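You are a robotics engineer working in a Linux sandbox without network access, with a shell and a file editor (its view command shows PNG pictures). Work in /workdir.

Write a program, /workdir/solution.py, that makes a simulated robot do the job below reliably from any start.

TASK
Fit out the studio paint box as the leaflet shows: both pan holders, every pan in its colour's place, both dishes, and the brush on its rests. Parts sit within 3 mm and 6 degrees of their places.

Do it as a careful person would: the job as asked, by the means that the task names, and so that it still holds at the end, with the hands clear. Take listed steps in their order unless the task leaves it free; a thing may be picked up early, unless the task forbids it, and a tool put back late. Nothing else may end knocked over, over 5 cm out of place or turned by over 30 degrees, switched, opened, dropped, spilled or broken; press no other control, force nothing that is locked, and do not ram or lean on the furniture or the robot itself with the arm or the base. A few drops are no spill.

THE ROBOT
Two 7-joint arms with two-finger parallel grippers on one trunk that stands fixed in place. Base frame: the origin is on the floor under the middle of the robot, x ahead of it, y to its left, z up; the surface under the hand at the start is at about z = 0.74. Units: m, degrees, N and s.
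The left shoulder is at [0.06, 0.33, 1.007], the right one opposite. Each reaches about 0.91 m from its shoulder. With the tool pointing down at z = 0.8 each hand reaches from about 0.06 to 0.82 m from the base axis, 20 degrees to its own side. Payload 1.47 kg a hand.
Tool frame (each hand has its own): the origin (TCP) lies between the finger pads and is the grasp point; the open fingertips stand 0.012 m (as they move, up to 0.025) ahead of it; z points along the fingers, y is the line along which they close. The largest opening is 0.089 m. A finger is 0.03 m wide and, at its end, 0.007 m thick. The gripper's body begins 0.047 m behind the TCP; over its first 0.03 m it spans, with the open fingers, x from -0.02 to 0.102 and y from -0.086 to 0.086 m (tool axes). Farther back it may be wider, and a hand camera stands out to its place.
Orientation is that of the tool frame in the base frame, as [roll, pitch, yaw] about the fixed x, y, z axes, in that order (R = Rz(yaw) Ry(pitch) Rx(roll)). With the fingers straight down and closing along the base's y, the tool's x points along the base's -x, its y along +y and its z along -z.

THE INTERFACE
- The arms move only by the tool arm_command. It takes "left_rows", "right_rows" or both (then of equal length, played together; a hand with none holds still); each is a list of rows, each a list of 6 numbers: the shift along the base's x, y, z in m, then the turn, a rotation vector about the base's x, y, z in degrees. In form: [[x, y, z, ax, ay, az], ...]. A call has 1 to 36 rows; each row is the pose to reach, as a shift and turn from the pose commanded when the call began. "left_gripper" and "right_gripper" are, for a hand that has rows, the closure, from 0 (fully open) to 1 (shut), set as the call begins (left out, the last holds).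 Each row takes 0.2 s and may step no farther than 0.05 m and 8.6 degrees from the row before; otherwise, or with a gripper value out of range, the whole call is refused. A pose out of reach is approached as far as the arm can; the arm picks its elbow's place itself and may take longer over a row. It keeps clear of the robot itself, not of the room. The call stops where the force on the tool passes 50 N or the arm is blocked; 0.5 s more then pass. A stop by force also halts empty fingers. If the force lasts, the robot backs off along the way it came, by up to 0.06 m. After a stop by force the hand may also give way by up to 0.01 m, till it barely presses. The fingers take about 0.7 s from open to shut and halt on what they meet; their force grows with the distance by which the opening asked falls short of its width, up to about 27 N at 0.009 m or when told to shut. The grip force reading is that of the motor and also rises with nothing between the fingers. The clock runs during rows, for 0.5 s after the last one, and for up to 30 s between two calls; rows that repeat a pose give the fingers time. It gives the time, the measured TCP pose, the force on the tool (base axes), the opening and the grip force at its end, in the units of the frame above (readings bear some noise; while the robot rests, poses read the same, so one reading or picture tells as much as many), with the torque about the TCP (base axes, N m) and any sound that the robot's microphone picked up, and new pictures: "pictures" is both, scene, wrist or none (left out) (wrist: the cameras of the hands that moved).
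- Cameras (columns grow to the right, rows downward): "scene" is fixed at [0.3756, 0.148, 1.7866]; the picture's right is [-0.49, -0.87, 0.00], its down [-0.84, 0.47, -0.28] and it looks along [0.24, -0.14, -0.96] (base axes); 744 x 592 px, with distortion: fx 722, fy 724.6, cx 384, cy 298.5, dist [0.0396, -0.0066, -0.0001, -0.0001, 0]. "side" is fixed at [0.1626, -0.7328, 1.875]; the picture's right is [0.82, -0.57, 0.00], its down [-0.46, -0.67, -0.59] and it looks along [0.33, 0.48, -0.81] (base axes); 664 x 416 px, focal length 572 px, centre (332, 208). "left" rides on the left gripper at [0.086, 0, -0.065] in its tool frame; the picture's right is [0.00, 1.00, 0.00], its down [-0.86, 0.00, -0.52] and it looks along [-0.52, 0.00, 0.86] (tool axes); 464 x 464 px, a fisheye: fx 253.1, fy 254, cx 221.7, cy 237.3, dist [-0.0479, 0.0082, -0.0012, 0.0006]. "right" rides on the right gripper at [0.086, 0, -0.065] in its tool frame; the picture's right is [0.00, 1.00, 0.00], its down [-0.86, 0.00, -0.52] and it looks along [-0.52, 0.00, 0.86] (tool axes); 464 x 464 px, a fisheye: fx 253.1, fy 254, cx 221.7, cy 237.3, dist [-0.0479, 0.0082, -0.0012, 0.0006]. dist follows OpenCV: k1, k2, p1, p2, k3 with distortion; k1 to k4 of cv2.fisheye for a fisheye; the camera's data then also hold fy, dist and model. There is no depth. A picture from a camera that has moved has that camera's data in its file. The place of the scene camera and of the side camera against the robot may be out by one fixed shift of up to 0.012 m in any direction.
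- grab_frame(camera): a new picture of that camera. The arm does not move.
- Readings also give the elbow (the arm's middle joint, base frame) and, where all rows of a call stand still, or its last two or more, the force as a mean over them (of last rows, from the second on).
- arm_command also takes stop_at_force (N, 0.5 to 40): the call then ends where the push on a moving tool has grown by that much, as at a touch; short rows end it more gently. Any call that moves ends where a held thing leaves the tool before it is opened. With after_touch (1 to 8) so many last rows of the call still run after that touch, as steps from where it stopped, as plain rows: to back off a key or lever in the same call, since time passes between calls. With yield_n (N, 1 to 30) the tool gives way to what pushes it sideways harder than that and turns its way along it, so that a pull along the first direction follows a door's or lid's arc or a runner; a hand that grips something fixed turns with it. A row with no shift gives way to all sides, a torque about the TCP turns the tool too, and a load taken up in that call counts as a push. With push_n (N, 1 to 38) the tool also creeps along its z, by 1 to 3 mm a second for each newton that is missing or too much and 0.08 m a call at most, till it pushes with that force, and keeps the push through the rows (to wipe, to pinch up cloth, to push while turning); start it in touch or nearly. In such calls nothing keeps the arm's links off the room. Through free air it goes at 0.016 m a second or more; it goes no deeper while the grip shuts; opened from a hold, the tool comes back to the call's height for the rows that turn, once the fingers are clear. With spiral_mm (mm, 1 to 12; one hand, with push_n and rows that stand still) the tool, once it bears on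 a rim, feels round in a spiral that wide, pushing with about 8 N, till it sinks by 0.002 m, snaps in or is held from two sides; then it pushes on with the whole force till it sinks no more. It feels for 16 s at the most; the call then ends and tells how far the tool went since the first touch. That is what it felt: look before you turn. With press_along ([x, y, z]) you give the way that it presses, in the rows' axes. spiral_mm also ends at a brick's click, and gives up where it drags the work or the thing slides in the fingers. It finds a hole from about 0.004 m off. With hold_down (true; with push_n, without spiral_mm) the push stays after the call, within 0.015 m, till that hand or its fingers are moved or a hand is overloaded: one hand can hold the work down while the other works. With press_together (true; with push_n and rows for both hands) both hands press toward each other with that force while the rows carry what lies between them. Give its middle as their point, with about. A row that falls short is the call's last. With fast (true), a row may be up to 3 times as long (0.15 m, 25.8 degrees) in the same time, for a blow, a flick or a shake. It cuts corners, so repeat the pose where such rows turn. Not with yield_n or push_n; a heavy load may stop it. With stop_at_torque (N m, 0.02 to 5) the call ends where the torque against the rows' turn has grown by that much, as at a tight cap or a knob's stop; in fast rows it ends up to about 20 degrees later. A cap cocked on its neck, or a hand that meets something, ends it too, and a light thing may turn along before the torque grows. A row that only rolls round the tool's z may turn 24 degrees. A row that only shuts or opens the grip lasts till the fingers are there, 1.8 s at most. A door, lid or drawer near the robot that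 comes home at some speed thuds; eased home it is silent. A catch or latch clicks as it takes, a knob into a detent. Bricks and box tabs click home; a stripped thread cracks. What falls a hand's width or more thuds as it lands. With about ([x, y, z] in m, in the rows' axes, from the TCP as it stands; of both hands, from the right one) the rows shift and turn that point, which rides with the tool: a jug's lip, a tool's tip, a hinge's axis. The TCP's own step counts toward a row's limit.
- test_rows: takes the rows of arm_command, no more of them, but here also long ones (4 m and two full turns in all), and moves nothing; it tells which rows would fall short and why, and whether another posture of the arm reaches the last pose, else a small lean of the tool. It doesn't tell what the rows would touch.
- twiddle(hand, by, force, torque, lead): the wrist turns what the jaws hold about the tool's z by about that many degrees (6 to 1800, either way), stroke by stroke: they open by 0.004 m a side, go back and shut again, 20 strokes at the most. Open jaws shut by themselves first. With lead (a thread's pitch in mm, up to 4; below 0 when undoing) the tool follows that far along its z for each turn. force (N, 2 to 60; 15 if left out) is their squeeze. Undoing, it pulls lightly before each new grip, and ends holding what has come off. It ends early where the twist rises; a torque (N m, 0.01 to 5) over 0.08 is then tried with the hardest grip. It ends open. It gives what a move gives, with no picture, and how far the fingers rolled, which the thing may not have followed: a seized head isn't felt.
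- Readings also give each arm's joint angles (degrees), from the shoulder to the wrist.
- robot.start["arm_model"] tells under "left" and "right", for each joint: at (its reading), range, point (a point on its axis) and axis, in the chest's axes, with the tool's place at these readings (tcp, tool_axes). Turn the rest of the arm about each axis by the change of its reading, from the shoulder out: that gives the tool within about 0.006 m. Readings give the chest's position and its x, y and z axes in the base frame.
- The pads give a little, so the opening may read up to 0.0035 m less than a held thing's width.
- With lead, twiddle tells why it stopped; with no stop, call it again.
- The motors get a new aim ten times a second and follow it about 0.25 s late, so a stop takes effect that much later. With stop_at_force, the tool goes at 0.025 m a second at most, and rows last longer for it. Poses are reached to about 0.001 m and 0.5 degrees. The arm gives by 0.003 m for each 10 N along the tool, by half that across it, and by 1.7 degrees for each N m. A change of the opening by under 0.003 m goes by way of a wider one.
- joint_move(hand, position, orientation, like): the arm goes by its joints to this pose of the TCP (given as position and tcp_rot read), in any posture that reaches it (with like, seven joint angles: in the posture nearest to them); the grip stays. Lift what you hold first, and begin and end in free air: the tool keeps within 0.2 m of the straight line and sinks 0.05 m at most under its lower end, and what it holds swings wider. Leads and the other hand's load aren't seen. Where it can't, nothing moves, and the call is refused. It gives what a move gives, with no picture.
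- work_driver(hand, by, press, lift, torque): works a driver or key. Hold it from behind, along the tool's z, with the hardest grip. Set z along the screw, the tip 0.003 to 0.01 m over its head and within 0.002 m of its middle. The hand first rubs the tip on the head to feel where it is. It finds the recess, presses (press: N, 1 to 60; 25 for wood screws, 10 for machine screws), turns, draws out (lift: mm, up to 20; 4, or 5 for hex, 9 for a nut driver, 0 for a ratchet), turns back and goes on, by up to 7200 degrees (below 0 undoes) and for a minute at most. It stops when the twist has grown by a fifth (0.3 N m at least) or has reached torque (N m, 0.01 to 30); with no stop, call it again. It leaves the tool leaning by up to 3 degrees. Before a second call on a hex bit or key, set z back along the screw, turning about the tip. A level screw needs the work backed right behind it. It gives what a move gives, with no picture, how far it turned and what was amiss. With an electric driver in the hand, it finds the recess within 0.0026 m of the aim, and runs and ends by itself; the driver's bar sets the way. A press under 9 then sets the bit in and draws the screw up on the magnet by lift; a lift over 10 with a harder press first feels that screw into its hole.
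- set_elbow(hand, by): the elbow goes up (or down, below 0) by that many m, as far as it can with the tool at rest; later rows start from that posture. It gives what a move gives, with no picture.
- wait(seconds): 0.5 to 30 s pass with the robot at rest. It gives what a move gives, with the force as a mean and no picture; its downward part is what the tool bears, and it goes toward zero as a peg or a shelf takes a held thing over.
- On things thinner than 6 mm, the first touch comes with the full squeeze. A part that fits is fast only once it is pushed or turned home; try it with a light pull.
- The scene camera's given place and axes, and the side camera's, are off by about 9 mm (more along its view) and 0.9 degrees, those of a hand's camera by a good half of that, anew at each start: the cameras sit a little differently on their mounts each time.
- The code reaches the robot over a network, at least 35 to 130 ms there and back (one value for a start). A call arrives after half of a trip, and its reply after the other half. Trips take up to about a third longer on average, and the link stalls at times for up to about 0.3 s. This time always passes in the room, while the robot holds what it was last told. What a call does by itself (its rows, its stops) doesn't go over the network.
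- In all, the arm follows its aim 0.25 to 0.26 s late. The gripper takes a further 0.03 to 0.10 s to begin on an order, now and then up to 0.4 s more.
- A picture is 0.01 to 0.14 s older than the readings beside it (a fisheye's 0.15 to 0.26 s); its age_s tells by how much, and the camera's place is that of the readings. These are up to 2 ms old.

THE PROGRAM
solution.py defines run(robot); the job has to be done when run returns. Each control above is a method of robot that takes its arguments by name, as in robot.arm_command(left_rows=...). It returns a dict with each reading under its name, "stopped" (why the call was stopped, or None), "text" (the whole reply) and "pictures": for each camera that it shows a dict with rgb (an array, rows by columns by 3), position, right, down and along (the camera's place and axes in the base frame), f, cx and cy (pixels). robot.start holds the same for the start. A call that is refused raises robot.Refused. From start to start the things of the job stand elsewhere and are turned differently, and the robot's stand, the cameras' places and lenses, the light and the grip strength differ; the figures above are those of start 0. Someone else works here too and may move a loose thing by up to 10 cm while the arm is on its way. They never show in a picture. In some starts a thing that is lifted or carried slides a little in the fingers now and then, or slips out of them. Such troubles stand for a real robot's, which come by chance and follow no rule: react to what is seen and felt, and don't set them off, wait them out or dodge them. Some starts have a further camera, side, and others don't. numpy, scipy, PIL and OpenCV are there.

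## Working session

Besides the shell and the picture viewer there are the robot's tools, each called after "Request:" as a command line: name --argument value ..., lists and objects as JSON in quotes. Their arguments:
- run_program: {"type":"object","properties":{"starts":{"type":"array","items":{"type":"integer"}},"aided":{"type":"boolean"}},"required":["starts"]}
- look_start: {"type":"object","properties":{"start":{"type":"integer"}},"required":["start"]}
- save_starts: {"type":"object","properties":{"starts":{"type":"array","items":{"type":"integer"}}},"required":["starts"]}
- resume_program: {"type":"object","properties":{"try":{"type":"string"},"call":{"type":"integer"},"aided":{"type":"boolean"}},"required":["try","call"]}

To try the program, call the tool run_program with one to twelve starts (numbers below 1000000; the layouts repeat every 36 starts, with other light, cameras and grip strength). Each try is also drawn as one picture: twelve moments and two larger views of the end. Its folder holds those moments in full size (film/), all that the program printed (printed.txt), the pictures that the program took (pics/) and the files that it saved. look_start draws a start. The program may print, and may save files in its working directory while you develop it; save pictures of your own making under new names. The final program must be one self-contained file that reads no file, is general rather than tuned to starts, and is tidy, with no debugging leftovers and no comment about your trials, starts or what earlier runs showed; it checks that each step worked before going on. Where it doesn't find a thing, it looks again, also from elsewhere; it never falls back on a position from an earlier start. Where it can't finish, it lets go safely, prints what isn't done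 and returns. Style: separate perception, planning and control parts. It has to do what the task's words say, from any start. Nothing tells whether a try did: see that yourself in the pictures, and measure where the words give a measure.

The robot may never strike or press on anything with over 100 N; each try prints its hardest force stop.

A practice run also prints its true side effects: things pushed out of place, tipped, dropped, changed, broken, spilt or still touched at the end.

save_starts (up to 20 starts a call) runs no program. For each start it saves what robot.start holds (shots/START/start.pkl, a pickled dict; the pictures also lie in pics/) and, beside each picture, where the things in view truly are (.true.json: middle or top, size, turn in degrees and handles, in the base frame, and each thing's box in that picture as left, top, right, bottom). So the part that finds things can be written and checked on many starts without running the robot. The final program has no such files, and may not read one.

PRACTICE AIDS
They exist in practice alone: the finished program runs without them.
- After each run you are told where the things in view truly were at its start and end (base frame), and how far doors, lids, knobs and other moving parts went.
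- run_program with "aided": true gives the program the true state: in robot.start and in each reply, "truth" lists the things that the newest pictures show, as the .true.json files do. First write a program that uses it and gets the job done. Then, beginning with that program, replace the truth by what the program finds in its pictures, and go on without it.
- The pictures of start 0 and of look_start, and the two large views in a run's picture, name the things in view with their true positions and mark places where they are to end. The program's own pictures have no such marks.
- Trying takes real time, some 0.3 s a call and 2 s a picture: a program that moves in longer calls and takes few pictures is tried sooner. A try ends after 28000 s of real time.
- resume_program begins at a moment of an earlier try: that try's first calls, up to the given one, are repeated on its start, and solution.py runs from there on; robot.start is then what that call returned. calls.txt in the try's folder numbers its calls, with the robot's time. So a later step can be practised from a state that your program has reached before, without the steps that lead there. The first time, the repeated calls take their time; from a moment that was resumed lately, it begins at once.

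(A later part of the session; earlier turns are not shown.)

```bash
cd /workdir && cat src/00_head.py src/10_hand.py src/12_shapes.py
```

```text
"""Fit out the studio paint box as its leaflet shows.

The file has five parts: the known shapes, perception (pictures to poses), planning (poses to
grasps and paths), control (paths to robot calls) and the job itself. Lengths are in metres and
angles in degrees; a pose is a 4 x 4 matrix, or a stack of them.
"""
import functools
import itertools
from collections import Counter
from contextlib import suppress
from dataclasses import dataclass, field, replace

import cv2
import numpy as np
from scipy.optimize import linear_sum_assignment
from scipy.spatial.transform import Rotation

MM = 1e-3
UP = np.array([0.0, 0.0, 1.0])
SIDES = ("left", "right")
HOVER = 43 * MM


# ----------------------------------------------------------------------------------------------
# Geometry
# ----------------------------------------------------------------------------------------------

def unit(v):
    v = np.asarray(v, float)
    return v / (np.linalg.norm(v, axis=-1, keepdims=True) + 1e-12)


def dot(a, b):
    return np.sum(a * b, axis=-1)


def wrap(angle, period=360.0):
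    return (angle + period / 2) % period - period / 2


def pose(position=(0, 0, 0), turn=(0, 0, 0)):
    """The pose with this position and this rotation vector; both may be stacked."""
    position, turn = np.broadcast_arrays(np.asarray(position, float), np.asarray(turn, float))
    out = np.zeros(position.shape[:-1] + (4, 4))
    matrices = Rotation.from_rotvec(np.radians(turn).reshape(-1, 3)).as_matrix()
    out[..., :3, :3] = matrices.reshape(turn.shape + (3,))
    out[..., :3, 3] = position
    out[..., 3, 3] = 1
    return out


def spin(axis, angle):
    """A turn about the x, y or z axis (0, 1, 2)."""
    return pose(turn=np.multiply.outer(angle, np.eye(3)[axis]))


def level(x, y, z, yaw=0.0):
    return pose(np.stack(np.broadcast_arrays(x, y, z), -1), np.multiply.outer(yaw, UP))


def inverse(frame):
    return np.linalg.inv(frame)


def origin(frame):
    return frame[..., :3, 3]


def turn_of(frame):
    """The rotation vector of a pose."""
    vectors = Rotation.from_matrix(frame[..., :3, :3].reshape(-1, 3, 3)).as_rotvec()
    return np.degrees(vectors).reshape(frame.shape[:-2] + (3,))


def yaw_of(frame):
    return np.degrees(np.arctan2(frame[..., 1, 0], frame[..., 0, 0]))


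def lean_of(frame):
    """How far a pose's z axis is from upright."""
    return np.degrees(np.arccos(np.clip(frame[..., 2, 2], -1, 1)))


def rotate(frame, vectors):
    return vectors @ np.swapaxes(frame[..., :3, :3], -1, -2)


def transform(frame, points):
    return rotate(frame, points) + frame[..., None, :3, 3]


def nudge(frame, shift=(0, 0, 0), turn=(0, 0, 0)):
    """A pose shifted, and turned about its own origin, along the base's axes."""
    out = pose(turn=turn) @ frame
    position = origin(frame) + np.asarray(shift, float)
    out = np.broadcast_to(out, np.broadcast_shapes(out.shape, position.shape[:-1] + (4, 4))).copy()
    out[..., :3, 3] = position
    return out


def above(frame, height=HOVER):
    return nudge(frame, np.multiply.outer(height, UP))


def step_between(a, b):
    """The shift and the turn that nudge the pose a to b."""
    return origin(b) - origin(a), turn_of(b @ inverse(a))


def turn_between(a, b):
    """The shortest rotation vector that takes the unit vector a to b."""
    axis = np.cross(a, b)
    return unit(axis) * np.degrees(np.arctan2(np.linalg.norm(axis, axis=-1), dot(a, b)))[..., None]


def grid(*values):
    """One flat array per argument, together running through every combination."""
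    return [g.ravel() for g in np.meshgrid(*values, indexing="ij")]


CORNERS = np.array(list(itertools.product((-1.0, 1.0), repeat=3)))


class Solids:
    """A set of oriented blocks, for tests of clearance and of sight."""

    def __init__(self, frames=(), halves=()):
        self.frames = np.asarray(frames, float).reshape(-1, 4, 4)
        self.halves = np.asarray(halves, float).reshape(-1, 3)

    @classmethod
    def spanning(cls, *spans):
        """Blocks along the axes, each given as x0, x1, y0, y1, z0, z1 in mm."""
        spans = np.array(spans, float).reshape(-1, 3, 2) * MM
        return cls(pose(spans.mean(2)), np.ptp(spans, axis=2) / 2)

    @classmethod
    def join(cls, sets):
        sets = [cls()] + list(sets)
        return cls(np.concatenate([s.frames for s in sets]), np.concatenate([s.halves for s in sets]))

    def __len__(self):
        return len(self.halves)

    def __getitem__(self, index):
        return Solids(self.frames[index], self.halves[index])

    def at(self, frame):
        return Solids(frame @ self.frames, self.halves)

    def grown(self, margin):
        return Solids(self.frames, np.maximum(self.halves + margin, 1e-5))

    def corners(self):
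        return transform(self.frames, CORNERS * self.halves[:, None])

    def _local(self, points):
        return (points[..., None, :, :] - origin(self.frames)[:, None]) @ self.frames[:, :3, :3]

    def distances(self, points):
        """From each block (rows) to each point (columns)."""
        outside = np.abs(self._local(np.reshape(points, (-1, 3)))) - self.halves[:, None]
        return np.linalg.norm(np.maximum(outside, 0), axis=-1)

    def near(self, points, radius):
        return self[self.distances(points).min(1, initial=np.inf) < radius]

    def _entries(self, starts, ends):
        """For each line, the share of its length at which it first enters a block."""
        start = self._local(starts)
        span = self._local(ends) - start + 1e-12
        a, b = (-self.halves[:, None] - start) / span, (self.halves[:, None] - start) / span
        enter, leave = np.minimum(a, b).max(-1), np.maximum(a, b).min(-1)
        return np.where((enter < leave) & (leave > 0), enter, np.inf).min(0, initial=np.inf)

    def hide(self, eye, points):
        """Which points lie behind or inside a block, seen from the eye."""
        return self._entries(eye[None], points) < 1

    def top(self, points):
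        """The height of the highest block over or under each point."""
        ground = np.reshape(points, (-1, 3)) * [1, 1, 0]
        return 2 - self._entries(ground + 2 * UP, ground + UP)

    def clearance(self, movers, frames, limit=20 * MM):
        """The least gap to the blocks `movers` at each of these poses (below 0: overlap)."""
        placed = (frames.reshape(-1, 1, 4, 4) @ movers.frames).reshape(-1, 4, 4)
        halves = np.tile(movers.halves, (len(placed) // len(movers), 1))
        close = self.distances(origin(placed)) < np.linalg.norm(halves, axis=1) + limit
        i, j = np.nonzero(close)
        gaps = np.full(len(placed), limit)
        np.minimum.at(gaps, j, block_gaps(self.frames[i], self.halves[i], placed[j], halves[j]))
        return gaps.reshape(frames.shape[:-2] + (len(movers),)).min(-1)


def block_gaps(frames_a, halves_a, frames_b, halves_b):
    """The widest gap along any separating axis, for pairs of blocks."""
    to_a = np.swapaxes(frames_a[:, :3, :3], 1, 2)
    turn = to_a @ frames_b[:, :3, :3]
    shift = (to_a @ (origin(frames_b) - origin(frames_a))[..., None])[..., 0]
    own, other = np.broadcast_to(np.eye(3), turn.shape), np.swapaxes(turn, 1, 2)
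    crossed = np.cross(own[:, :, None], other[:, None]).reshape(-1, 9, 3)
    axes = np.concatenate([own, other, crossed], 1)
    length = np.linalg.norm(axes, axis=2)
    gaps = (np.abs(dot(axes, shift[:, None])) - dot(np.abs(axes), halves_a[:, None])
            - dot(np.abs(axes @ turn), halves_b[:, None]))
    return np.where(length > 0.05, gaps / np.maximum(length, 0.05), -np.inf).max(1, initial=-np.inf)


# ----------------------------------------------------------------------------------------------
# Known shapes: the hand
# ----------------------------------------------------------------------------------------------

OPENINGS = np.array([0, 17.9, 30.5, 44.5, 62, 89]) * MM
CLOSURES = np.array([1, 0.8, 0.65, 0.5, 0.3, 0])
TIP_REACHES = np.array([24.4, 25.5, 25.0, 23.6, 20.6, 12.5]) * MM
PAD_HALF_WIDTH = 15 * MM

HAND_BODY = Solids.spanning((-25, 25, -55, 55, -90, -47), (-38, 38, -55, 55, -140, -90),
                            (-58, -32, -17, 17, -125, -78), (-48, 48, -48, 48, -270, -140))
HAND_CAMERA = Solids.spanning((72, 110, -17, 17, -100, -61), (20, 80, -25, 25, -105, -68))


def closure_for(opening):
    return float(np.interp(opening, OPENINGS, CLOSURES))


def tip_reach(opening):
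    """How far the fingertips stand ahead of the TCP."""
    return np.interp(opening, OPENINGS, TIP_REACHES)


def finger_solids(opening, widest=None):
    """Both fingers in the tool frame; with `widest`, the room they sweep in opening to that."""
    widest = opening if widest is None else widest
    inner, outer = opening / MM / 2, widest / MM / 2
    tip = max(tip_reach(opening), tip_reach(widest)) / MM
    finger = [(-15, 15, inner, outer + 7, tip - 40, tip), (-8, 8, inner, outer + 13.5, tip - 40, tip - 7),
              (-13, 13, inner, outer + 30, tip - 53, tip - 38),
              (-13, 13, inner, min(outer + 52, 86), tip - 75, tip - 50)]
    return Solids.spanning(*finger, *[(x0, x1, -y1, -y0, z0, z1) for x0, x1, y0, y1, z0, z1 in finger])


def hand_solids(opening, widest=None):
    return Solids.join([finger_solids(opening, widest), HAND_BODY, HAND_CAMERA])


# ----------------------------------------------------------------------------------------------
# Known shapes: the kit and its surroundings (drawn in mm)
# ----------------------------------------------------------------------------------------------

@dataclass(eq=False)
class Edges:
    """Short straight pieces of a shape's edges.

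    Each has two ends, the normals of the faces on its left and right, and a sign: 1 if the left
    face looks lighter than what lies beyond the edge, -1 if darker, 0 if it may be either.
    `channels` mixes the colours in which that is judged. The edges of a `turned` shape are its
    outline, which faces the eye from any side of its x axis.
    """
    ends: np.ndarray
    faces: np.ndarray
    signs: np.ndarray
    channels: np.ndarray = field(default_factory=lambda: np.eye(3, dtype=np.float32))
    turned: bool = False

    def join(self, *others):
        return replace(self, **{key: np.concatenate([getattr(edges, key) for edges in (self, *others)])
                                for key in ("ends", "faces", "signs")})

    @classmethod
    def outline(cls, corners, z, sign=0, hole=False):
        """The border of a face that looks up; its corners run anticlockwise."""
        points = np.c_[corners[::-1] if hole else corners, np.full(len(corners), z)] * MM
        ends = np.stack([points, np.roll(points, -1, 0)], 1)
        walls = np.cross(unit(ends[:, 1] - ends[:, 0]), UP)
        return cls(ends, np.stack([np.broadcast_to(UP, walls.shape), walls], 1), np.full(len(ends), sign))

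    @classmethod
    def block(cls, size):
        ends, faces = [], []
        for a, b in itertools.combinations(CORNERS, 2):
            if np.sum(a != b) == 1:
                ends.append(np.array([a, b]) * size / 2 * MM)
                faces.append(np.diag(a)[a == b])
        return cls(np.array(ends), np.array(faces), np.zeros(len(ends)))

    def at(self, frame):
        return replace(self, ends=transform(frame, self.ends), faces=rotate(frame, self.faces))

    def split(self, length):
        """The same edges in pieces of about this length."""
        counts = np.maximum(np.round(np.linalg.norm(self.ends[:, 1] - self.ends[:, 0], axis=1) / length), 1)
        index = np.repeat(np.arange(len(counts)), counts.astype(int))
        shares = np.concatenate([np.c_[np.arange(n), np.arange(n) + 1] / n for n in counts])[..., None]
        ends = self.ends[index, :1] * (1 - shares) + self.ends[index, 1:] * shares
        return replace(self, ends=ends, faces=self.faces[index], signs=self.signs[index])

    def facing(self, frames, eye):
        """The poses at which to draw these edges for an eye."""
        if not self.turned:
            return frames
        sight = ((eye - origin(frames))[..., None, :] @ frames[..., :3, :3])[..., 0, :]
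        return frames @ spin(0, np.degrees(np.arctan2(-sight[..., 1], sight[..., 2])))


def rectangle(length, width, x=0.0, y=0.0):
    return np.array([[-1, -1], [1, -1], [1, 1], [-1, 1]]) * [length / 2, width / 2] + [x, y]


def circle(radius, x=0.0, y=0.0, count=20):
    angles = np.arange(count) * 2 * np.pi / count
    return np.c_[np.cos(angles), np.sin(angles)] * radius * (1 + 3.3 / count ** 2) + [x, y]


@dataclass(eq=False)
class Shape:
    """What is known of a kind of thing.

    `size` is that of its main body, centred on its origin. It looks the same after a turn by `period`.
    """
    name: str
    size: np.ndarray
    edges: Edges
    solids: Solids
    period: float = 180.0

    def __post_init__(self):
        self.size = np.array(self.size) * MM


@functools.cache
def pan_outlines(shape):
    """The corners of a pan's faces toward +x, +y and +z, and of the paint in the last."""
    half, outlines = shape.size / 2, []
    for axis, inset in ((0, 0), (1, 0), (2, 0), (2, PAN_RIM)):
        others = [(axis + 1) % 3, (axis + 2) % 3]
        outlines.append(np.full((4, 3), half[axis], np.float32))
        outlines[-1][:, others] = rectangle(*2 * (half[others] - inset))
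    return np.array(outlines)


def pan_shape(name, width, length):
    paint = Edges.outline(rectangle(width - 2 * PAN_RIM / MM, length - 2 * PAN_RIM / MM), 5.05, sign=-1)
    return Shape(name, (width, length, 10), paint,
                 Solids.spanning((-width / 2, width / 2, -length / 2, length / 2, -5, 5)))


def pocket_places(count):
    return (np.arange(count) - (count - 1) / 2) * 186 / count


def holder_shape(name, pan, count):
    pocket, width = pan.size[:2] / MM + 1.6, pan.size[1] / MM + 8
    edges = Edges.join(Edges.outline(rectangle(200, width), 4, sign=1),
                       *[Edges.outline(rectangle(*pocket, x), 4, sign=1, hole=True) for x in pocket_places(count)])
    solids = Solids.spanning((-100, 100, -width / 2, width / 2, -4, 4),
                             (-100, -97, -8, 8, 4, 18), (97, 100, -8, 8, 4, 18))
    return Shape(name, (200, width, 8), edges.split(25 * MM), solids)


def dish_shape():
    edges = Edges.join(Edges.outline(circle(27), 9.5, sign=1), Edges.outline(circle(23.5), 10.5, sign=1, hole=True))
    bands = Solids.join([Solids.spanning((-27, 27, -7.3, 7.3, 2, 11), (-22, 22, -6, 6, -11, 2)).at(spin(2, angle))
                         for angle in range(0, 180, 30)])
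    return Shape("dish", (54, 54, 22), edges, bands, period=1.0)


def brush_shape():
    """Its outline, and the rims of the handle's end and of the ferrule where they show against something else."""
    lengths, radii = np.array([-47.5, -15, 27, 35, 39.5, 50.5]), np.array([4.4, 4.9, 4.9, 3.2, 3.5, 0.4])
    sides = Edges.outline(np.r_[np.c_[lengths, -radii], np.c_[lengths, radii][::-1]], 0, sign=1)
    rims = [Edges(np.array([[[x, y, z], [x, -y, z]]]) * MM, unit([[normal, normal]]), np.ones(1)) for x, y, z, normal
            in ((-48.5, 2.5, 3.6, (1, 0, 0.4)), (-48.5, 2.5, -3.6, (-1, 0, 0)), (35, -2, 2.8, (0, 0, 1)))]
    edges = Edges.join(Edges(sides.ends[:-1], sides.faces[:-1], sides.signs[:-1]), *rims)
    edges = replace(edges, channels=np.array([[1], [0], [-1]], np.float32), turned=True).split(10 * MM)
    return Shape("brush", (96, 10, 10), edges, Solids.spanning((-49, 51, -5, 5, -5, 5)), period=360.0)


def rest_solids(y=0.0, z=0.0):
    """The two forks that bear the brush, standing at this height."""
    forks = [(x - 3, x + 3, y0, y1, z, z + height) for x in (-22, 22)
             for y0, y1, height in ((y - 8.5, y + 8.5, 6), (y - 8.5, y - 5.5, 12), (y + 5.5, y + 8.5, 12))]
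    return Solids.spanning(*forks)


def box_shape():
    """The origin is the middle of the top face."""
    hollows = [rectangle(202, 40, 0, 56), rectangle(202, 29, 0, 5), circle(23, -83, -50), circle(23, 83, -50)]
    edges = Edges.join(Edges.outline(rectangle(232, 168), 0),
                       *[Edges.outline(h, 0, sign=1, hole=True) for h in hollows])
    solids = Solids.join([Solids.spanning((-116, 116, -84, 84, -18, 0)), rest_solids(-50)])
    return Shape("box", (232, 168, 18), edges.split(16 * MM), solids)


def leaflet_shape():
    """The origin is the middle of the lower edge; the board leans away along y."""
    edges = Edges.join(*[Edges.outline(rectangle(x1 - x0, y1 - y0, (x0 + x1) / 2, (y0 + y1) / 2), 0, sign=-1)
                         for x0, x1, y0, y1 in LEAFLET_PANELS])
    solids = Solids.join([Solids.spanning((-211, 211, 6, 306, -8, 0)).at(LEAFLET_SLOPE),
                          Solids.spanning((-211, 211, 5, 175, 0, 5), (-2000, 2000, 175, 200, 0, 1000))])
    return Shape("leaflet", (420, 297, 0), edges.split(20 * MM).at(LEAFLET_SLOPE), solids)


HOLLOW = 4 * MM
PAN_RIM = 1.3 * MM
LEAFLET_SLOPE = spin(0, 60)
LEAFLET_PANELS = ((57, 194.3, 21.3, 120.3), (-94, 43, 33.7, 120.3))
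LEAFLET_PLAN_MIDDLE, LEAFLET_PLAN_SCALE = np.array([125.7, 70.8]), 0.592
LEAFLET_SHADE = 0.78

FULL_PAN, HALF_PAN = pan_shape("full pan", 19, 30), pan_shape("half pan", 16, 19)
FULL_HOLDER, HALF_HOLDER = holder_shape("full pan holder", FULL_PAN, 7), holder_shape("half pan holder", HALF_PAN, 8)
DISH, BRUSH, BOX, LEAFLET = dish_shape(), brush_shape(), box_shape(), leaflet_shape()
MAT = Shape("mat", (230, 230, 9), Edges.block(np.array([230, 230, 9])).split(20 * MM),
            Solids.spanning((-115, 115, -115, 115, -4.5, 4.5)))
STRIP = Shape("strip", (8, 86, 10), Edges.block(np.array([8, 86, 10])).split(20 * MM),
              Solids.spanning((-4, 4, -43, 43, -5, 5)))
CRADLE = Shape("cradle", (50, 17, 12), Edges.join(*[Edges.outline(rectangle(6, 17, x), 10) for x in (-22, 22)]),
               rest_solids())
PANS, HOLDERS = (FULL_PAN, HALF_PAN), (FULL_HOLDER, HALF_HOLDER)
LIES = ((0, 0, 0), (0, 90, 0), (90, 0, 0), (0, -90, 0), (-90, 0, 0), (0, 180, 0))


@dataclass
class Row:
    """A holder, the pans that it takes, and where its slot lies across the box (mm)."""
    holder: Shape
    pan: Shape
    count: int
    y: float


ROWS = (Row(FULL_HOLDER, FULL_PAN, 7, 56), Row(HALF_HOLDER, HALF_PAN, 8, 5))


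@dataclass(eq=False)
class Place:
    """Where a part belongs, in the box's frame; a pan's place also has its pocket's number and its holder's place."""
    name: str
    shape: Shape
    frame: np.ndarray
    step: int
    pocket: int = None
    within: "Place" = None


def kit_places():
    """Every part's place, with the leaflet's step that fills it."""
    places = []
    for step, row in enumerate(ROWS, 3):
        slot = Place(row.holder.name, row.holder, pose(np.array([0, row.y, 0]) * MM), 2)
        places += [slot] + [Place(f"{row.pan.name} {n + 1}", row.pan, pose(np.array([x, row.y, 5]) * MM), step, n, slot)
                            for n, x in enumerate(pocket_places(row.count))]
    places += [Place(f"dish {n}", DISH, pose(np.array([x, -50, 7]) * MM), 5) for n, x in ((1, -83), (2, 83))]
    places.append(Place("brush", BRUSH, pose(np.array([0, -50, 11]) * MM), 5))
    return sorted(places, key=lambda place: place.step)


PLACES = kit_places()


@dataclass(eq=False)
class Thing:
    """A shape at a pose. A part that sits where it belongs has that `seat`; a pan has the `tint` that was seen."""
    shape: Shape
    frame: np.ndarray
    quality: float = 1.0
    tint: np.ndarray = None
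    seat: Place = None
    inspected: bool = False

    @property
    def position(self):
        return origin(self.frame)

    @property
    def solids(self):
        return self.shape.solids.at(self.frame)

    @property
    def upright(self):
        return lean_of(self.frame) < 1

    def unseat(self):
        """It may no longer sit in its place, and needs a closer look."""
        self.seat, self.inspected, self.quality = None, False, 0.5
```

```bash
cd /workdir && cat src/20_camera.py src/22_fit.py
```

```text
# ----------------------------------------------------------------------------------------------
# Perception: the hand cameras
# ----------------------------------------------------------------------------------------------

class Camera:
    """A fisheye camera on a hand: its lens, its mount in the tool frame and its colour cast."""

    FIELD = 58.0

    def __init__(self, data, tool):
        self.focal = np.array([data["f"], data["fy"]], np.float32)
        self.centre = np.array([data["cx"], data["cy"]], np.float32)
        self.bend = np.array(data["dist"], np.float32)
        self.shape = data["rgb"].shape[:2]
        frame = pose(data["position"])
        frame[:3, :3] = Rotation.from_matrix(np.c_[data["right"], data["down"], data["along"]]).as_matrix()
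        self.mount = inverse(tool) @ frame
        self.balance = np.ones(3, np.float32)
        self._masks = {}

    def _stretch(self, angle):
        square = angle * angle
        k = self.bend
        return 1 + square * (k[0] + square * (k[1] + square * (k[2] + square * k[3])))

    def pixels(self, local):
        """Where points given in the camera's own frame appear."""
        radius = np.hypot(local[..., 0], local[..., 1]) + 1e-9
        angle = np.minimum(np.arctan2(radius, local[..., 2]), 1.5)
        return local[..., :2] * (angle * self._stretch(angle) / radius)[..., None] * self.focal + self.centre

    def rays(self, pixels):
        offset = (pixels - self.centre) / self.focal
        radius = np.linalg.norm(offset, axis=-1, keepdims=True) + 1e-9
        angle = radius
        for _ in range(6):
            angle = radius / self._stretch(angle)
        return np.concatenate([offset / radius * np.sin(angle), np.cos(angle)], -1)

    def mask(self, opening):
        """1 where the picture shows the room, 0 at its rim and where the hand is in the way."""
        key = round(opening / MM)
        if key not in self._masks:
            rows, columns = self.shape
            rays = self.rays(np.stack(np.meshgrid(np.arange(0, columns, 2), np.arange(0, rows, 2)), -1) + 0.5)
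            hand = Solids.join([finger_solids(opening).grown(0.8 * MM), HAND_BODY])
            hidden = hand.hide(origin(self.mount), transform(self.mount, rays.reshape(-1, 3)))
            free = ~hidden.reshape(rays.shape[:2]) & (rays[..., 2] > np.cos(np.radians(self.FIELD)))
            free = cv2.resize(free.astype(np.uint8), (columns, rows), interpolation=cv2.INTER_NEAREST)
            free = cv2.erode(free, np.ones((5, 5), np.uint8), borderValue=0)
            self._masks[key] = free.astype(np.float32)
        return self._masks[key]


def sample(image, pixels):
    """The image's values at these places, 0 outside it."""
    flat = np.ascontiguousarray(pixels, np.float32).reshape(-1, 2)
    padded = np.zeros((len(flat) // 1024 + 1, 1024, 2), np.float32)
    padded.reshape(-1, 2)[:len(flat)] = flat
    values = cv2.remap(image, padded, None, cv2.INTER_LINEAR)
    return values.reshape((-1,) + image.shape[2:])[:len(flat)].reshape(pixels.shape[:-1] + image.shape[2:])


class Picture:
    """One picture of a hand camera, with the tool pose at which it was taken."""

    def __init__(self, camera, rgb, tool, opening):
        self.camera, self.rgb, self.tool, self.opening = camera, rgb, tool, opening

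    @property
    def frame(self):
        return self.tool @ self.camera.mount

    @property
    def eye(self):
        return origin(self.frame)

    @property
    def image(self):
        return self.rgb * self.camera.balance

    def project(self, points):
        frame = self.frame.astype(points.dtype)
        return self.camera.pixels((points - origin(frame)) @ frame[:3, :3])

    def shows(self, pixels):
        return sample(self.camera.mask(self.opening), pixels) > 0.99


# ----------------------------------------------------------------------------------------------
# Perception: matching a shape's edges to pictures
# ----------------------------------------------------------------------------------------------

FREE, LEVEL, SLIDING = [0, 1, 2, 3, 4, 5], [0, 1, 2, 5], [0, 1, 5]


def best_pictures(pictures, point, count, cover=Solids()):
    """The nearest pictures that show this point."""
    showing = [p for p in pictures if p.shows(p.project(point[None]))[0] and not cover.hide(p.eye, point[None])[0]]
    return sorted(showing, key=lambda p: np.linalg.norm(p.eye - point))[:count]


def draw_edges(edges, frames, picture):
    """For each pose and edge piece: its ends in the picture, and whether it shows as a clear edge."""
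    to_camera = (inverse(picture.frame) @ edges.facing(frames, picture.eye)).astype(np.float32)
    local = transform(to_camera, edges.ends.reshape(-1, 3).astype(np.float32))
    pixels = picture.camera.pixels(local).reshape(len(frames), -1, 2, 2)
    eye = -(origin(to_camera)[:, None] @ to_camera[:, :3, :3])[:, 0]
    heights = eye @ edges.faces.reshape(-1, 3).T - dot(edges.faces, edges.ends[:, :1]).ravel()
    facing = heights.reshape(len(frames), -1, 2) / np.linalg.norm(eye, axis=1)[:, None, None]
    left, right = facing[..., 0], facing[..., 1]
    clear = np.where(edges.signs != 0, left > 0.2, np.maximum(left, right) > 0.15)
    return pixels, clear & picture.shows((pixels[:, :, 0] + pixels[:, :, 1]) / 2)


def across(pixels):
    """The lengths of pieces in a picture, and the unit vectors to their left."""
    span = pixels[..., 1, :] - pixels[..., 0, :]
    length = np.hypot(span[..., 0], span[..., 1]) + 1e-6
    return length, span[..., ::-1] * np.array([1, -1], np.float32) / length[..., None]


def contrast(difference, signs):
    """The size of a colour difference, counting only channels that have the expected sign."""
    difference = np.where(signs[..., None] * difference < 0, 0, difference)
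    return np.sqrt(np.einsum("...i,...i", difference, difference) / difference.shape[-1])


class Score:
    """Rates poses of a model by how well pictures show it."""

    def best(self, model, frames, count):
        return frames[np.argsort(-self(model, frames))[:count]]

    def climb(self, model, frames, shift, turn, moves=FREE, rounds=6, count=40):
        """Improve each of these poses by random trials that grow finer; gives them and their scores, best first."""
        random = np.random.default_rng(0)
        spread = np.isin(np.arange(6), moves) * np.repeat([shift, turn], 3)
        rows = np.arange(len(frames))
        for done in range(rounds):
            steps = random.normal(size=(len(frames), count, 6)) * spread * 0.3 ** (done / (rounds - 1))
            steps[:, 0] = 0
            trials = nudge(frames[:, None], steps[..., :3], steps[..., 3:])
            scores = self(model, trials)
            best = np.take_along_axis(steps, np.argsort(-scores, 1)[:, :4, None], 1).mean(1)
            trials[:, 0] = nudge(frames, best[:, :3], best[:, 3:])
            scores[:, 0] = self(model, trials[:, 0])
            frames, values = trials[rows, scores.argmax(1)], scores.max(1)
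        order = np.argsort(-values)
        return frames[order], values[order]


class EdgeScore(Score):
    """The share of a shape's edges that lie on edges in the pictures; `width` is the slack in pixels."""

    FIRM = 0.12

    def __init__(self, pictures, width=1.35):
        self.pictures, self.width = pictures, width
        self.images = [np.log(cv2.GaussianBlur(p.image, (0, 0), width * 0.55) + 0.1) for p in pictures]

    def __call__(self, edges, frames):
        flat = frames.reshape(-1, 4, 4)
        found, sought = np.zeros(len(flat)), np.full(len(flat), 10.0)
        for picture, image in zip(self.pictures, self.images):
            pixels, clear = draw_edges(edges, flat, picture)
            pose_index, piece = np.nonzero(clear)
            pixels = pixels[clear]
            length, left = across(pixels)
            difference = 0
            for share in (0.2, 0.5, 0.8):
                spot = pixels[:, 0] * share + pixels[:, 1] * (1 - share)
                difference += sample(image, spot + self.width * left) - sample(image, spot - self.width * left)
            strength = contrast(difference @ edges.channels / 3, edges.signs[piece].astype(np.float32)) ** 1.5
            found += np.bincount(pose_index, length * strength / (strength + self.FIRM ** 1.5), len(flat))
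            sought += np.bincount(pose_index, length, len(flat))
        return (found / sought).reshape(frames.shape[:-2])


def edge_field(image):
    """How far each pixel stands out from those around as an edge: by doubled direction (two channels), and in all."""
    light = np.log(cv2.GaussianBlur(image, (0, 0), 0.5) + 0.1)
    x, y = cv2.Scharr(light, -1, 1, 0) / 32, cv2.Scharr(light, -1, 0, 1) / 32
    tensor = np.stack([dot(x, x) - dot(y, y), 2 * dot(x, y), dot(x, x) + dot(y, y)], -1) / 3
    energy = tensor[..., 2]
    faint = np.float32([0.015, 0.015, 0.04])
    return tensor / ((cv2.GaussianBlur(energy, (0, 0), 3) + energy / 2)[..., None] + faint ** 2)


class PanScore(Score):
    """How well sharp edges run along the borders of the faces of a pan near this point, with none inside them.

    The weakest side of the face that shows best counts most, so that a piece of something longer rates low.
    """

    WINDOW = np.stack(np.meshgrid(np.arange(113), np.arange(113)), -1)
    SHARES = np.float32([[0.17], [0.39], [0.61], [0.83]])

    def __init__(self, pictures, point, slack=0.3 * MM):
        self.views = []
        for picture in pictures:
            corner = np.round(picture.project(point[None])[0] - len(self.WINDOW) // 2).astype(np.float32)
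            image = sample(picture.image, corner + self.WINDOW)
            blur = max(slack * picture.camera.focal[0] / np.linalg.norm(picture.eye - point), 0.3)
            edges = cv2.GaussianBlur(edge_field(image), (0, 0), blur) * float(np.hypot(1, blur / 1.3))
            self.views.append((picture, corner, image, edges))

    def _sides(self, shape, frames, picture, corner, image, edges):
        """For each pose, each of the three faces toward the eye and each of its sides: a rating and its weight."""
        eye = ((picture.eye.astype(np.float32) - origin(frames))[:, None] @ frames[:, :3, :3])[:, 0]
        mirror = np.where(np.eye(3, dtype=bool)[[0, 1, 2, 2]], np.sign(eye)[:, None], 1)[:, :, None]
        points = transform(frames, (pan_outlines(shape) * mirror).reshape(-1, 16, 3))
        starts = picture.project(points).reshape(-1, 4, 4, 2)
        spans = np.roll(starts, -1, 2) - starts
        shown, starts = picture.shows((starts + spans / 2)[:, :3]), starts - corner
        x, y = spans[..., 0], spans[..., 1]
        squares = x * x + y * y + 1e-6
        widths = np.abs(x[:, :3, :1] * y[:, :3, 1:2] - y[:, :3, :1] * x[:, :3, 1:2])
        widths *= (np.abs(eye) > shape.size / 2)[..., None] / np.sqrt(squares[:, :3].max(2, keepdims=True))

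        found = sample(edges, starts[..., None, :] + spans[..., None, :] * self.SHARES).mean(3)
        rating = ((y * y - x * x) * found[..., 0] - 2 * x * y * found[..., 1]) / squares
        rating[:, 2] = rating[:, 2:].max(1) + 0.15 * rating[:, 2:].min(1)
        middles = starts[:, :3].mean(2, keepdims=True)
        inside = sample(edges, np.concatenate([middles, 0.7 * middles + 0.3 * starts[:, :3]], 2))[..., 2:].mean(2)
        rating = rating[:, :3] - inside * np.clip((widths - 4) / 9, 0, 1.5)
        white = np.clip(1.8 - 5 * saturation(sample(image, middles[:, :2])), 0, 1)
        rating[:, :2] = np.minimum(rating[:, :2], rating[:, :2] * white)
        return rating, np.clip((widths - 2) / 12, 0, 1) * shown

    def __call__(self, shape, frames):
        flat = frames.reshape(-1, 4, 4).astype(np.float32)
        total, weight = np.zeros((2, len(flat), 3, 4))
        for view in self.views:
            rating, share = self._sides(shape, flat, *view)
            total, weight = total + share * rating, weight + share
        mean = total.sum((1, 2)) / (weight.sum((1, 2)) + 0.3)
        weakest = (total / (weight + 0.07)).min(2)[np.arange(len(flat)), weight.sum(2).argmax(1)]
        return (mean + weakest).reshape(frames.shape[:-2]) / 2


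def saturation(colours):
    """How far colours are from the white of the pans."""
    return np.ptp(colours / np.float32([1, 1, 1.08]), axis=-1) / (colours.mean(-1) + 0.02)


def match_edges(edges, frame, picture, reach, cover):
    """Look across each edge piece for the edge in the picture: points, targets, directions, weights."""
    pixels, clear = (a[0] for a in draw_edges(edges, frame[None], picture))
    placed = edges.at(edges.facing(frame, picture.eye))
    points = placed.ends.mean(1)
    slant = dot(placed.faces, unit(picture.eye - points)[:, None]).min(1)
    clear &= ((edges.signs != 0) | (slant < 0) | (slant > 0.2)) & ~cover.hide(picture.eye, points)
    points, pixels, signs = points[clear], pixels[clear], edges.signs[clear]
    length, left = across(pixels)
    middle = picture.project(points)
    offsets = np.arange(-reach - 1, reach + 1.01, 0.25)
    spots = (middle[:, None, None] + left[:, None, None] * offsets[:, None, None]
             + (pixels[:, 1] - pixels[:, 0])[:, None, None] * np.linspace(-0.35, 0.35, 7)[:, None])
    profile = sample(picture.image, spots).mean(2)
    slope = contrast((profile[:, 6:] - profile[:, :-6]) @ edges.channels, signs[:, None])
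    offsets = offsets[3:-3]
    peaks = (slope[:, 1:-1] >= slope[:, :-2]) & (slope[:, 1:-1] > slope[:, 2:])
    index = np.argmax(peaks * slope[:, 1:-1] * np.exp(-0.5 * (offsets[1:-1] / reach) ** 2), 1) + 1
    rows = np.arange(len(index))
    before, top, after = slope[rows, index - 1], slope[rows, index], slope[rows, index + 1]
    offset = offsets[index] + 0.125 * np.clip((before - after) / (before - 2 * top + after - 1e-9), -1, 1)
    relative = top / (profile.mean((1, 2)) + 0.1)
    weights = peaks[rows, index - 1] * np.minimum(length / 10, 1.5) * relative ** 2 / (relative ** 2 + 0.1 ** 2)
    return points, middle + left * offset[:, None], left, weights


def fit(edges, frame, pictures, moves, reaches=(3, 2, 1.5), cover=Solids(), cameras=()):
    """Move a shape's edges until they meet those in the pictures; the mounts of `cameras` are fitted too.

    Gives the pose, and the share of the edges that were then found in place.
    """
    edges = edges.split(max(np.ptp(edges.ends, axis=(0, 1)).max() / 12, 6 * MM))
    scales = np.repeat([MM, 1.0], 3)
    quality = 0.0
    for reach in reaches:
        matches = [match_edges(edges, frame, p, reach, cover) for p in pictures]
        weights = np.concatenate([np.zeros(0)] + [m[3] for m in matches])
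        if weights.sum() < 2:
            return frame, 0.0
        mounts = [camera.mount for camera in cameras]

        def apply(change):
            step = np.zeros(6)
            step[moves] = change[:len(moves)]
            for camera, mount, part in zip(cameras, mounts, change[len(moves):].reshape(-1, 6) * scales):
                camera.mount = mount @ pose(part[:3], part[3:])
            return nudge(frame, step[:3] * MM, step[3:])

        def misses(change):
            motion = apply(change) @ inverse(frame)
            return np.concatenate([dot(p.project(transform(motion, points)) - targets, left)
                                   for p, (points, targets, left, _) in zip(pictures, matches)])

        count = len(moves) + 6 * len(cameras)
        start = misses(np.zeros(count))
        slopes = np.stack([(misses(0.1 * row) - start) / 0.1 for row in np.eye(count)], 1)
        change = np.zeros(count)
        for tolerance in reach * np.array([1, 0.5, 0.3, 0.25, 0.25]):
            trust = weights / (1 + ((start + slopes @ change) / tolerance) ** 2)
            change = -np.linalg.solve(slopes.T * trust @ slopes + 0.02 * np.eye(count), slopes.T * trust @ start)
        found = (weights > 0.1) & (np.abs(start + slopes @ change) < 0.8)
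        frame, quality = apply(change), found.mean()
    return frame, quality
```

```bash
cd /workdir && cat src/24_find.py src/26_pans.py
```

```text
# ----------------------------------------------------------------------------------------------
# Perception: the large things, found by their colours
# ----------------------------------------------------------------------------------------------

def balance_colours(camera, pictures):
    """Scale a camera's channels so that the table, which fills most of its pictures, reads 1."""
    values = np.concatenate([p.rgb[camera.mask(p.opening) > 0][::37] for p in pictures if p.camera is camera])
    lightness = values.sum(1, dtype=float)
    camera.balance = (1 / np.median(values[lightness > np.median(lightness)], 0)).astype(np.float32)


def mosaic(pictures, points, layer=lambda picture: picture.image, focus=4):
    """What the pictures show at these points, the near and steep views counting most."""
    points = points.astype(np.float32)
    total, weight = 0.0, 1e-9
    for picture in pictures:
        pixels, sight = picture.project(points), picture.eye.astype(np.float32) - points
        share = picture.shows(pixels) * (0.25 * sight[..., 2] / np.einsum("...i,...i", sight, sight)) ** focus
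        total = total + sample(layer(picture), pixels) * share[..., None]
        weight = weight + share
    return total / weight[..., None]


def hue_mask(colours, red, blue):
    """Where the ratios of red and of blue to green lie within these bounds."""
    green = colours[..., 1] + 1e-3
    r, b = colours[..., 0] / green, colours[..., 2] / green
    return ((red[0] < r) & (r < red[1]) & (blue[0] < b) & (b < blue[1]) & (green > 0.05)).astype(np.float32)


HUES = {"box": ((1.1, 1.6), (0.72, 1.05)), "mat": ((0.6, 0.94), (1.02, 1.2)), "holder": ((0.9, 1.05), (1.13, 1.5)),
        "brush": ((1.1, 1.6), (0.0, 0.65)), "table": ((0.93, 1.07), (0.92, 1.07)), "print": ((1.25, 2.0), (0.7, 1.1)),
        "strip": ((1.05, 1.4), (0.55, 0.92))}
WORK_AREA = np.array([[0.24, -0.68], [1.0, 0.68]])


class Chart:
    """A grid over the table, for pictures from straight above; rows run along x."""

    def __init__(self, cell):
        self.cell = cell
        self.xy = np.stack(np.meshgrid(*(np.arange(*ends, cell) for ends in WORK_AREA.T), indexing="ij"), -1)

    def points(self, z):
        return np.concatenate([self.xy, np.full(self.xy.shape[:2] + (1,), z)], -1)

    def footprint(self, solids):
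        mask = np.zeros(self.xy.shape[:2], np.uint8)
        for corners in solids.corners():
            cells = np.round((corners[:, :2] - self.xy[0, 0]) / self.cell)[:, ::-1].astype(np.int32)
            cv2.fillConvexPoly(mask, cv2.convexHull(cells), 1)
        return mask

    def best_rectangle(self, mask, size, border):
        """The place and yaw where a rectangle holds most of the mask, with least of it just outside."""
        reach = int((np.hypot(*size[:2]) / 2 + border) / self.cell)
        x, y = np.mgrid[-reach:reach + 1, -reach:reach + 1] * self.cell
        best = -np.inf, None, None
        for yaw in np.arange(0, 180, 4.0):
            c, s = np.cos(np.radians(yaw)), np.sin(np.radians(yaw))
            outside = np.maximum(np.abs(c * x + s * y) - size[0] / 2, np.abs(c * y - s * x) - size[1] / 2)
            inner, outer = outside < 0, (outside >= 0) & (outside < border)
            response = cv2.filter2D(mask, -1, inner / inner.sum() - outer / outer.sum(), borderType=cv2.BORDER_CONSTANT)
            if response.max() > best[0]:
                best = response.max(), self.xy.reshape(-1, 2)[response.argmax()], yaw
        return best


def find_box(pictures, table):
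    chart = Chart(4 * MM)
    top = table + BOX.size[2]
    wood = hue_mask(mosaic(pictures, chart.points(top)), *HUES["box"])
    cover, place, yaw = chart.best_rectangle(wood, BOX.size, 16 * MM)
    if cover < 0.25:
        return None
    frames = level(*place, top, yaw + np.array([0, 180]))
    score = EdgeScore(best_pictures(pictures, origin(frames[0]), 8), width=2.5)
    frames, scores = score.climb(BOX.edges, frames, 4 * MM, 2, SLIDING)
    return Thing(BOX, frames[0], scores[0])


def calibrate(cameras, pictures, box):
    """Fit the cameras' mounts and the box's pose together, trying the box either way round."""
    views = [p for camera in cameras
             for p in best_pictures([p for p in pictures if p.camera is camera], box.position, 9)]
    outline = Edges.outline(rectangle(*BOX.size[:2] / MM), 0)
    frame, _ = fit(outline, box.frame, views, LEVEL, (16, 12, 8, 5, 3), cameras=cameras)
    frames = frame @ spin(2, np.array([0, 180]))
    frame = frames[EdgeScore(views, width=1.8)(BOX.edges, frames).argmax()]
    box.frame, box.quality = fit(BOX.edges, frame, views, LEVEL, (3, 2, 1.5, 1.5), cameras=cameras)


def find_mats(pictures, table):
    chart = Chart(4 * MM)
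    top = table + MAT.size[2]
    colours = mosaic(pictures, chart.points(top))
    mask = np.maximum(hue_mask(colours, *HUES["mat"]), hue_mask(colours, *HUES["holder"]))
    mats = []
    while True:
        cover, place, yaw = chart.best_rectangle(mask, MAT.size, 16 * MM)
        if cover < 0.5:
            return mats
        guess = level(*place, top - MAT.size[2] / 2, yaw)
        views = best_pictures(pictures, origin(guess), 8)
        frames, _ = EdgeScore(views, width=2.5).climb(MAT.edges, guess[None], 5 * MM, 2, SLIDING, count=100)
        mats.append(Thing(MAT, *fit(MAT.edges, frames[0], views, SLIDING)))
        mask[chart.footprint(mats[-1].solids) > 0] = 0


def find_leaflet(pictures, table):
    """Slide the board's plane away from the robot until its two large brown panels appear on it."""
    cell = 6 * MM
    depths, sideways, heights = np.arange(0.6, 1.0, cell), np.arange(-0.5, 0.5, cell), np.arange(0, 0.13, cell)
    boards = level(depths, 0, table, -90)
    u, v = np.meshgrid(sideways, heights)
    points = transform(boards @ LEAFLET_SLOPE, np.c_[u.ravel(), v.ravel(), 0 * u.ravel()])
    brown = mosaic(pictures, points, lambda p: hue_mask(p.image, *HUES["print"])[..., None].repeat(2, 2), focus=2)
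    u, v = np.meshgrid(np.arange(-35, 36) * cell / MM, heights / MM)
    panels = sum((x0 < u) & (u < x1) & (y0 < v) & (v < y1) for x0, x1, y0, y1 in LEAFLET_PANELS).astype(np.float32)
    fits = np.array([cv2.matchTemplate(layer, panels - panels.mean(), cv2.TM_CCORR)[0]
                     for layer in brown[..., 0].reshape(len(depths), len(heights), -1).astype(np.float32)])
    i, j = np.unravel_index(fits.argmax(), fits.shape)
    frame = boards[i] @ pose([sideways[j + 35], 0, 0])
    views = best_pictures(pictures, origin(frame @ LEAFLET_SLOPE @ pose([0.05, 0.06, 0])), 6)
    frames, _ = EdgeScore(views, width=3).climb(LEAFLET.edges, frame[None], 6 * MM, 2, SLIDING, count=150)
    leaflet = Thing(LEAFLET, *fit(LEAFLET.edges, frames[0], views, SLIDING, (5, 3, 2)))
    return leaflet if leaflet.quality > 0.3 else None


def read_leaflet(pictures, leaflet):
    """The colour that the leaflet's view from above shows in each pocket, for each size of pan."""
    paints = {}
    for row in ROWS:
        pockets = np.c_[pocket_places(row.count), np.full(row.count, row.y)]
        spots = np.c_[LEAFLET_PLAN_MIDDLE + LEAFLET_PLAN_SCALE * pockets, np.zeros(row.count)] * MM
        spots = transform(leaflet.frame @ LEAFLET_SLOPE, spots)
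        paints[row.pan] = np.array([colour_at(spot, best_pictures(pictures, spot, 3)) for spot in spots]) / LEAFLET_SHADE
    return paints


def colour_at(point, views):
    """The colour there; the darker readings count most, since glare only lightens."""
    patch = np.stack(grid([-1, 0, 1], [-1, 0, 1]), -1)
    readings = [sample(p.image, p.project(point[None]) + patch).mean(0) for p in views]
    return np.quantile(readings or [[0, 0, 0]], 0.35, axis=0)


def find_long_things(shapes, hue, pictures, table, known):
    """One thing for each of these shapes: long patches of their colour, each matched in every way it can lie."""
    chart = Chart(3 * MM)
    hidden = chart.footprint(known) > 0
    masks = {z: hue_mask(mosaic(pictures, chart.points(z)), *HUES[hue]) * ~hidden
             for z in table + np.array([12, 25]) * MM}
    found, missing, smallest = [], list(shapes), shapes[-1]
    for _ in range(len(shapes) + 2):
        cover, place, yaw, z = max(((*chart.best_rectangle(mask, smallest.size, 12 * MM), z)
                                    for z, mask in masks.items()), key=lambda patch: patch[0])
        if cover < 0.2 or not missing:
            break
        guess, views = level(*place, table, yaw), best_pictures(pictures, np.r_[place, z], 5)
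        thing = max((match_long_thing(shape, guess, views) for shape in set(missing)), key=lambda t: t.quality)
        if thing.quality > 0.4:
            found.append(thing)
            missing.remove(thing.shape)
        for mask in masks.values():
            mask[chart.footprint(smallest.solids.at(guess).grown(8 * MM)) > 0] = 0
    return found


def match_long_thing(shape, guess, views):
    """A holder, strip or brush as it lies, at any height over a level guess on the table."""
    if shape is BRUSH:
        turns = spin(2, np.tile([0, 180], 3)) @ spin(1, np.repeat([0, 9, -9], 2))
    else:
        turns = pose(turn=[(0, 0, 0)] + [(0, 5, 0), (0, -5, 0), (20, 0, 0), (-20, 0, 0), (40, 0, 0), (-40, 0, 0)]
                     * (shape in HOLDERS))
    shifts = pose(np.stack(grid(np.arange(-12, 13, 4), np.arange(-9, 10, 3), np.arange(5, 34, 3.5)), 1) * MM)
    rough, fine = EdgeScore(views, width=2.2), EdgeScore(views)
    frames = np.concatenate([rough.best(shape.edges, guess @ shifts @ turn, 6 if lean_of(turn) < 1 else 2)
                             for turn in turns])
    frames, _ = rough.climb(shape.edges, frames, 2 * MM, 1.5, rounds=3, count=25)
    frames, _ = fine.climb(shape.edges, frames[:8], 1 * MM, 0.8, rounds=3, count=25)
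    return level_or_leaning(shape, frames[0], views)


def level_or_leaning(shape, frame, views):
    """Fit a shape from this guess; it counts as level unless leaning fits clearly better."""
    leaning, _ = fit(shape.edges, frame, views, FREE)
    leaning = shape.edges.facing(leaning, origin(leaning) + UP)
    flat, _ = fit(shape.edges, level(*origin(leaning), yaw_of(leaning)), views, LEVEL)
    scores = EdgeScore(views)(shape.edges, np.array([flat, leaning]))
    return Thing(shape, leaning, scores[1]) if scores[1] > scores[0] + 0.04 else Thing(shape, flat, scores[0])


def find_clutter(pictures, table, known):
    """Whatever else covers a wide patch of the table, or is no table at all, as low and high blocks."""
    chart = Chart(6 * MM)
    colours = mosaic(pictures, chart.points(table + 5 * MM))
    other = (hue_mask(colours, *HUES["table"]) == 0) & (chart.footprint(known.grown(8 * MM)) == 0)
    other = cv2.morphologyEx(other.astype(np.uint8), cv2.MORPH_CLOSE, np.ones((2, 2)))
    other &= cv2.dilate(cv2.morphologyEx(other, cv2.MORPH_OPEN, np.ones((7, 7))), np.ones((7, 7)))
    spans = []
    for mask, height in ((other, 12), (cv2.erode(other, np.ones((5, 5))), 45)):
        for x, row in zip(chart.xy[::2, 0, 0] / MM, mask[::2]):
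            ends = (np.flatnonzero(np.diff(np.r_[0, row, 0])) - 0.5) * chart.cell + chart.xy[0, 0, 1]
            spans += [(x - 6, x + 6, y0, y1, 0, height) for y0, y1 in ends.reshape(-1, 2) / MM]
    return Solids.spanning(*spans).at(level(0, 0, table))


# ----------------------------------------------------------------------------------------------
# Perception: pans and dishes, found where a small patch of even colour has a closed border
# ----------------------------------------------------------------------------------------------

def even_patches(picture, floors, cover):
    """Where such patches lie if they are a pan's height over the ground, and their areas (mm2)."""
    image = cv2.GaussianBlur(picture.image, (0, 0), 0.8)
    slope = np.sqrt(sum(cv2.Sobel(image, -1, *way) ** 2 for way in ((1, 0), (0, 1))).mean(2)) / 8 / (image.mean(2) + 0.4)
    patches = []
    for limit in (0.015, 0.035):
        even = (slope < limit) | (picture.camera.mask(picture.opening) == 0)
        _, _, stats, middles = cv2.connectedComponentsWithStats(even.astype(np.uint8), connectivity=4)
        compact = (stats[:, 4] >= 8) & (stats[:, 4] > 0.3 * stats[:, 2] * stats[:, 3])
        patches.append(np.c_[middles, stats[:, 4]][compact])
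    patches = np.concatenate(patches)
    rays = rotate(picture.frame, picture.camera.rays(patches[:, :2]))
    rays, counts = rays[rays[:, 2] < -0.45], patches[rays[:, 2] < -0.45, 2]
    points = np.tile(origin(floors.frames[0]), (len(rays), 1))
    for _ in range(3):
        ranges = (floors.top(points) + 11 * MM - picture.eye[2]) / rays[:, 2]
        points = picture.eye + rays * ranges[:, None]
    areas = counts * (ranges / picture.camera.focal[0] / MM) ** 2 / -rays[:, 2]
    within = np.all((WORK_AREA[0] < points[:, :2]) & (points[:, :2] < WORK_AREA[1]), axis=1)
    return np.c_[points, areas][within & (ranges < 0.42) & ~cover.hide(picture.eye, points)]


def agreed_spots(patches, areas, radius, least):
    """Where at least so many pictures have a patch whose area lies within these bounds, the surest first."""
    kept = [p[(areas[0] < p[:, 3]) & (p[:, 3] < areas[1]), :3] for p in patches]
    points, sources = np.concatenate(kept), np.repeat(np.arange(len(kept)), [len(k) for k in kept])
    together = np.linalg.norm(points[:, None, :2] - points[:, :2], axis=2) < radius
    votes = np.array([len(set(sources[row])) for row in together], int)
    spots = []
    for index in np.argsort(-votes)[:np.sum(votes >= least)]:
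        spot = points[together[index]].mean(0)
        if all(np.linalg.norm((spot - other)[:2]) > 1.25 * radius for other in spots):
            spots.append(spot)
    return spots


def match_dish(spot, pictures, floors):
    views = best_pictures(pictures, spot, 5)
    x, y, lift = grid(np.arange(-10, 11, 2.5) * MM, np.arange(-10, 11, 2.5) * MM, np.arange(4, 20, 3) * MM)
    frames = level(spot[0] + x, spot[1] + y, floors.top(spot) + lift)
    rough, fine = EdgeScore(views, 2.0), EdgeScore(views)
    frames, _ = rough.climb(DISH.edges, rough.best(DISH.edges, frames, 5), 1.2 * MM, 7, rounds=3, count=30)
    frames, _ = fine.climb(DISH.edges, frames, 0.7 * MM, 4, rounds=4, count=30)
    return level_or_leaning(DISH, frames[0], views)


LEANS = pose(turn=[(25, 0, 0), (-25, 0, 0), (0, 35, 0), (0, -35, 0)])


def depth_below(shape, frame):
    """How far a shape's body reaches below its origin at this pose."""
    return np.abs(frame[..., 2, :3]) @ shape.size / 2


def match_pan(spot, pictures, floors, kit, solids, guess=None):
    """The pan that the pictures show best near a spot: level on any face, or leaning where the ground is uneven.

    Over the `kit` it may also lie in a hollow, or on what is already there.
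    """
    x, y, yaw = grid(np.arange(-6, 7, 3) * MM, np.arange(-6, 7, 3) * MM, np.arange(0, 180, 15))
    around = np.c_[x, y, 0 * x]
    solids, floor, in_kit = solids.near(spot, 0.15), floors.top(spot + around), kit.top(spot)[0]
    levels = [floor, in_kit] if np.isfinite(in_kit) else [floor]
    tops = np.array([bed.top(spot + 3 * around[::12]) for bed in (floors, solids)])
    lowest, uneven = tops.min(1).mean(), np.ptp(tops) > 2 * MM
    middle = np.r_[spot[:2], floor.max() + 10 * MM]
    views = best_pictures(pictures, middle, 5, solids)
    rough, fine = PanScore(views[:3], middle, 1.5 * MM), PanScore(views, middle)
    found = [Thing(HALF_PAN, pose(spot), 0.0)]

    def search(shape, frames, moves, rounds, doubt):
        frames = frames[solids.near(spot, 40 * MM).distances(origin(frames)).min(0, initial=1) > 4 * MM]
        if len(frames):
            frames, _ = rough.climb(shape, rough.best(shape, frames, 4), 1.4 * MM, 6, moves, rounds, 6 * rounds)
            frames, scores = fine.climb(shape, frames[:2], 0.7 * MM, 3, moves, rounds, 8 * rounds)
            sunk = max(-solids.clearance(shape.solids, frames[0]) - 2.5 * MM, 0)
            found.append(Thing(shape, frames[0], scores[0] - doubt - 0.15 * sunk / MM))

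    for shape in PANS:
        for lie, z in itertools.product(pose(turn=LIES[:3]), levels):
            search(shape, level(spot[0] + x, spot[1] + y, z + depth_below(shape, lie), yaw) @ lie, SLIDING, 3, 0)
        if uneven:
            search(shape, np.concatenate([level(spot[0] + x, spot[1] + y, lowest + depth_below(shape, lean), yaw) @ lean
                                          for lean in LEANS]), FREE, 5, 0.12)
    if guess and uneven:
        search(guess.shape, guess.frame[None], FREE, 6, 0.12)
    return read_paint(max(found, key=lambda pan: pan.quality), pictures, solids)


def read_paint(pan, pictures, solids):
    """Tell a pan's painted face from its white base, by colour or by a lighter rim; the pan is turned over to suit."""
    along, side = grid([-0.5, 0, 0.5], [-1, 1])
    border = np.r_[np.c_[along, side], np.c_[side, along]]
    rings = np.array([np.c_[border * (pan.shape.size[:2] / 2 - inset), np.full(len(border), pan.shape.size[2] / 2)]
                      for inset in np.array([4, 2, 1.3, 0.65, 0]) * MM])

    def look(frame):
        normal, points = frame[:3, 2], transform(frame, rings)
        spot = points[0].mean(0) + 3 * MM * (UP - normal * normal[2])
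        views = best_pictures([p for p in pictures if unit(p.eye - spot) @ normal > 0.3], spot, 5, solids)
        if not views:
            return 0.08, frame, None
        tint = colour_at(spot, views)
        light = np.array([sample(p.image, p.project(points)).mean(2) for p in views]) + 0.02
        lighter = np.median(np.quantile(light[:, 1:].max(1) / light[:, 0], 0.35, axis=1))
        note("paint", saturation(tint), lighter)
        return saturation(tint) + max(lighter - 1, 0), frame, tint

    _, pan.frame, pan.tint = max(look(pan.frame), look(pan.frame @ spin(1, 180)), key=lambda side: side[0])
    return pan


def tint_distance(a, b):
    """Between every colour of a (rows) and of b (columns): mostly by hue, a little by lightness."""
    a, b = (np.c_[c / (c.sum(1, keepdims=True) + 0.01), 0.15 * np.log(c.mean(1) + 0.05)] for c in (a, b))
    return np.linalg.norm(a[:, None] - b, axis=2)
```

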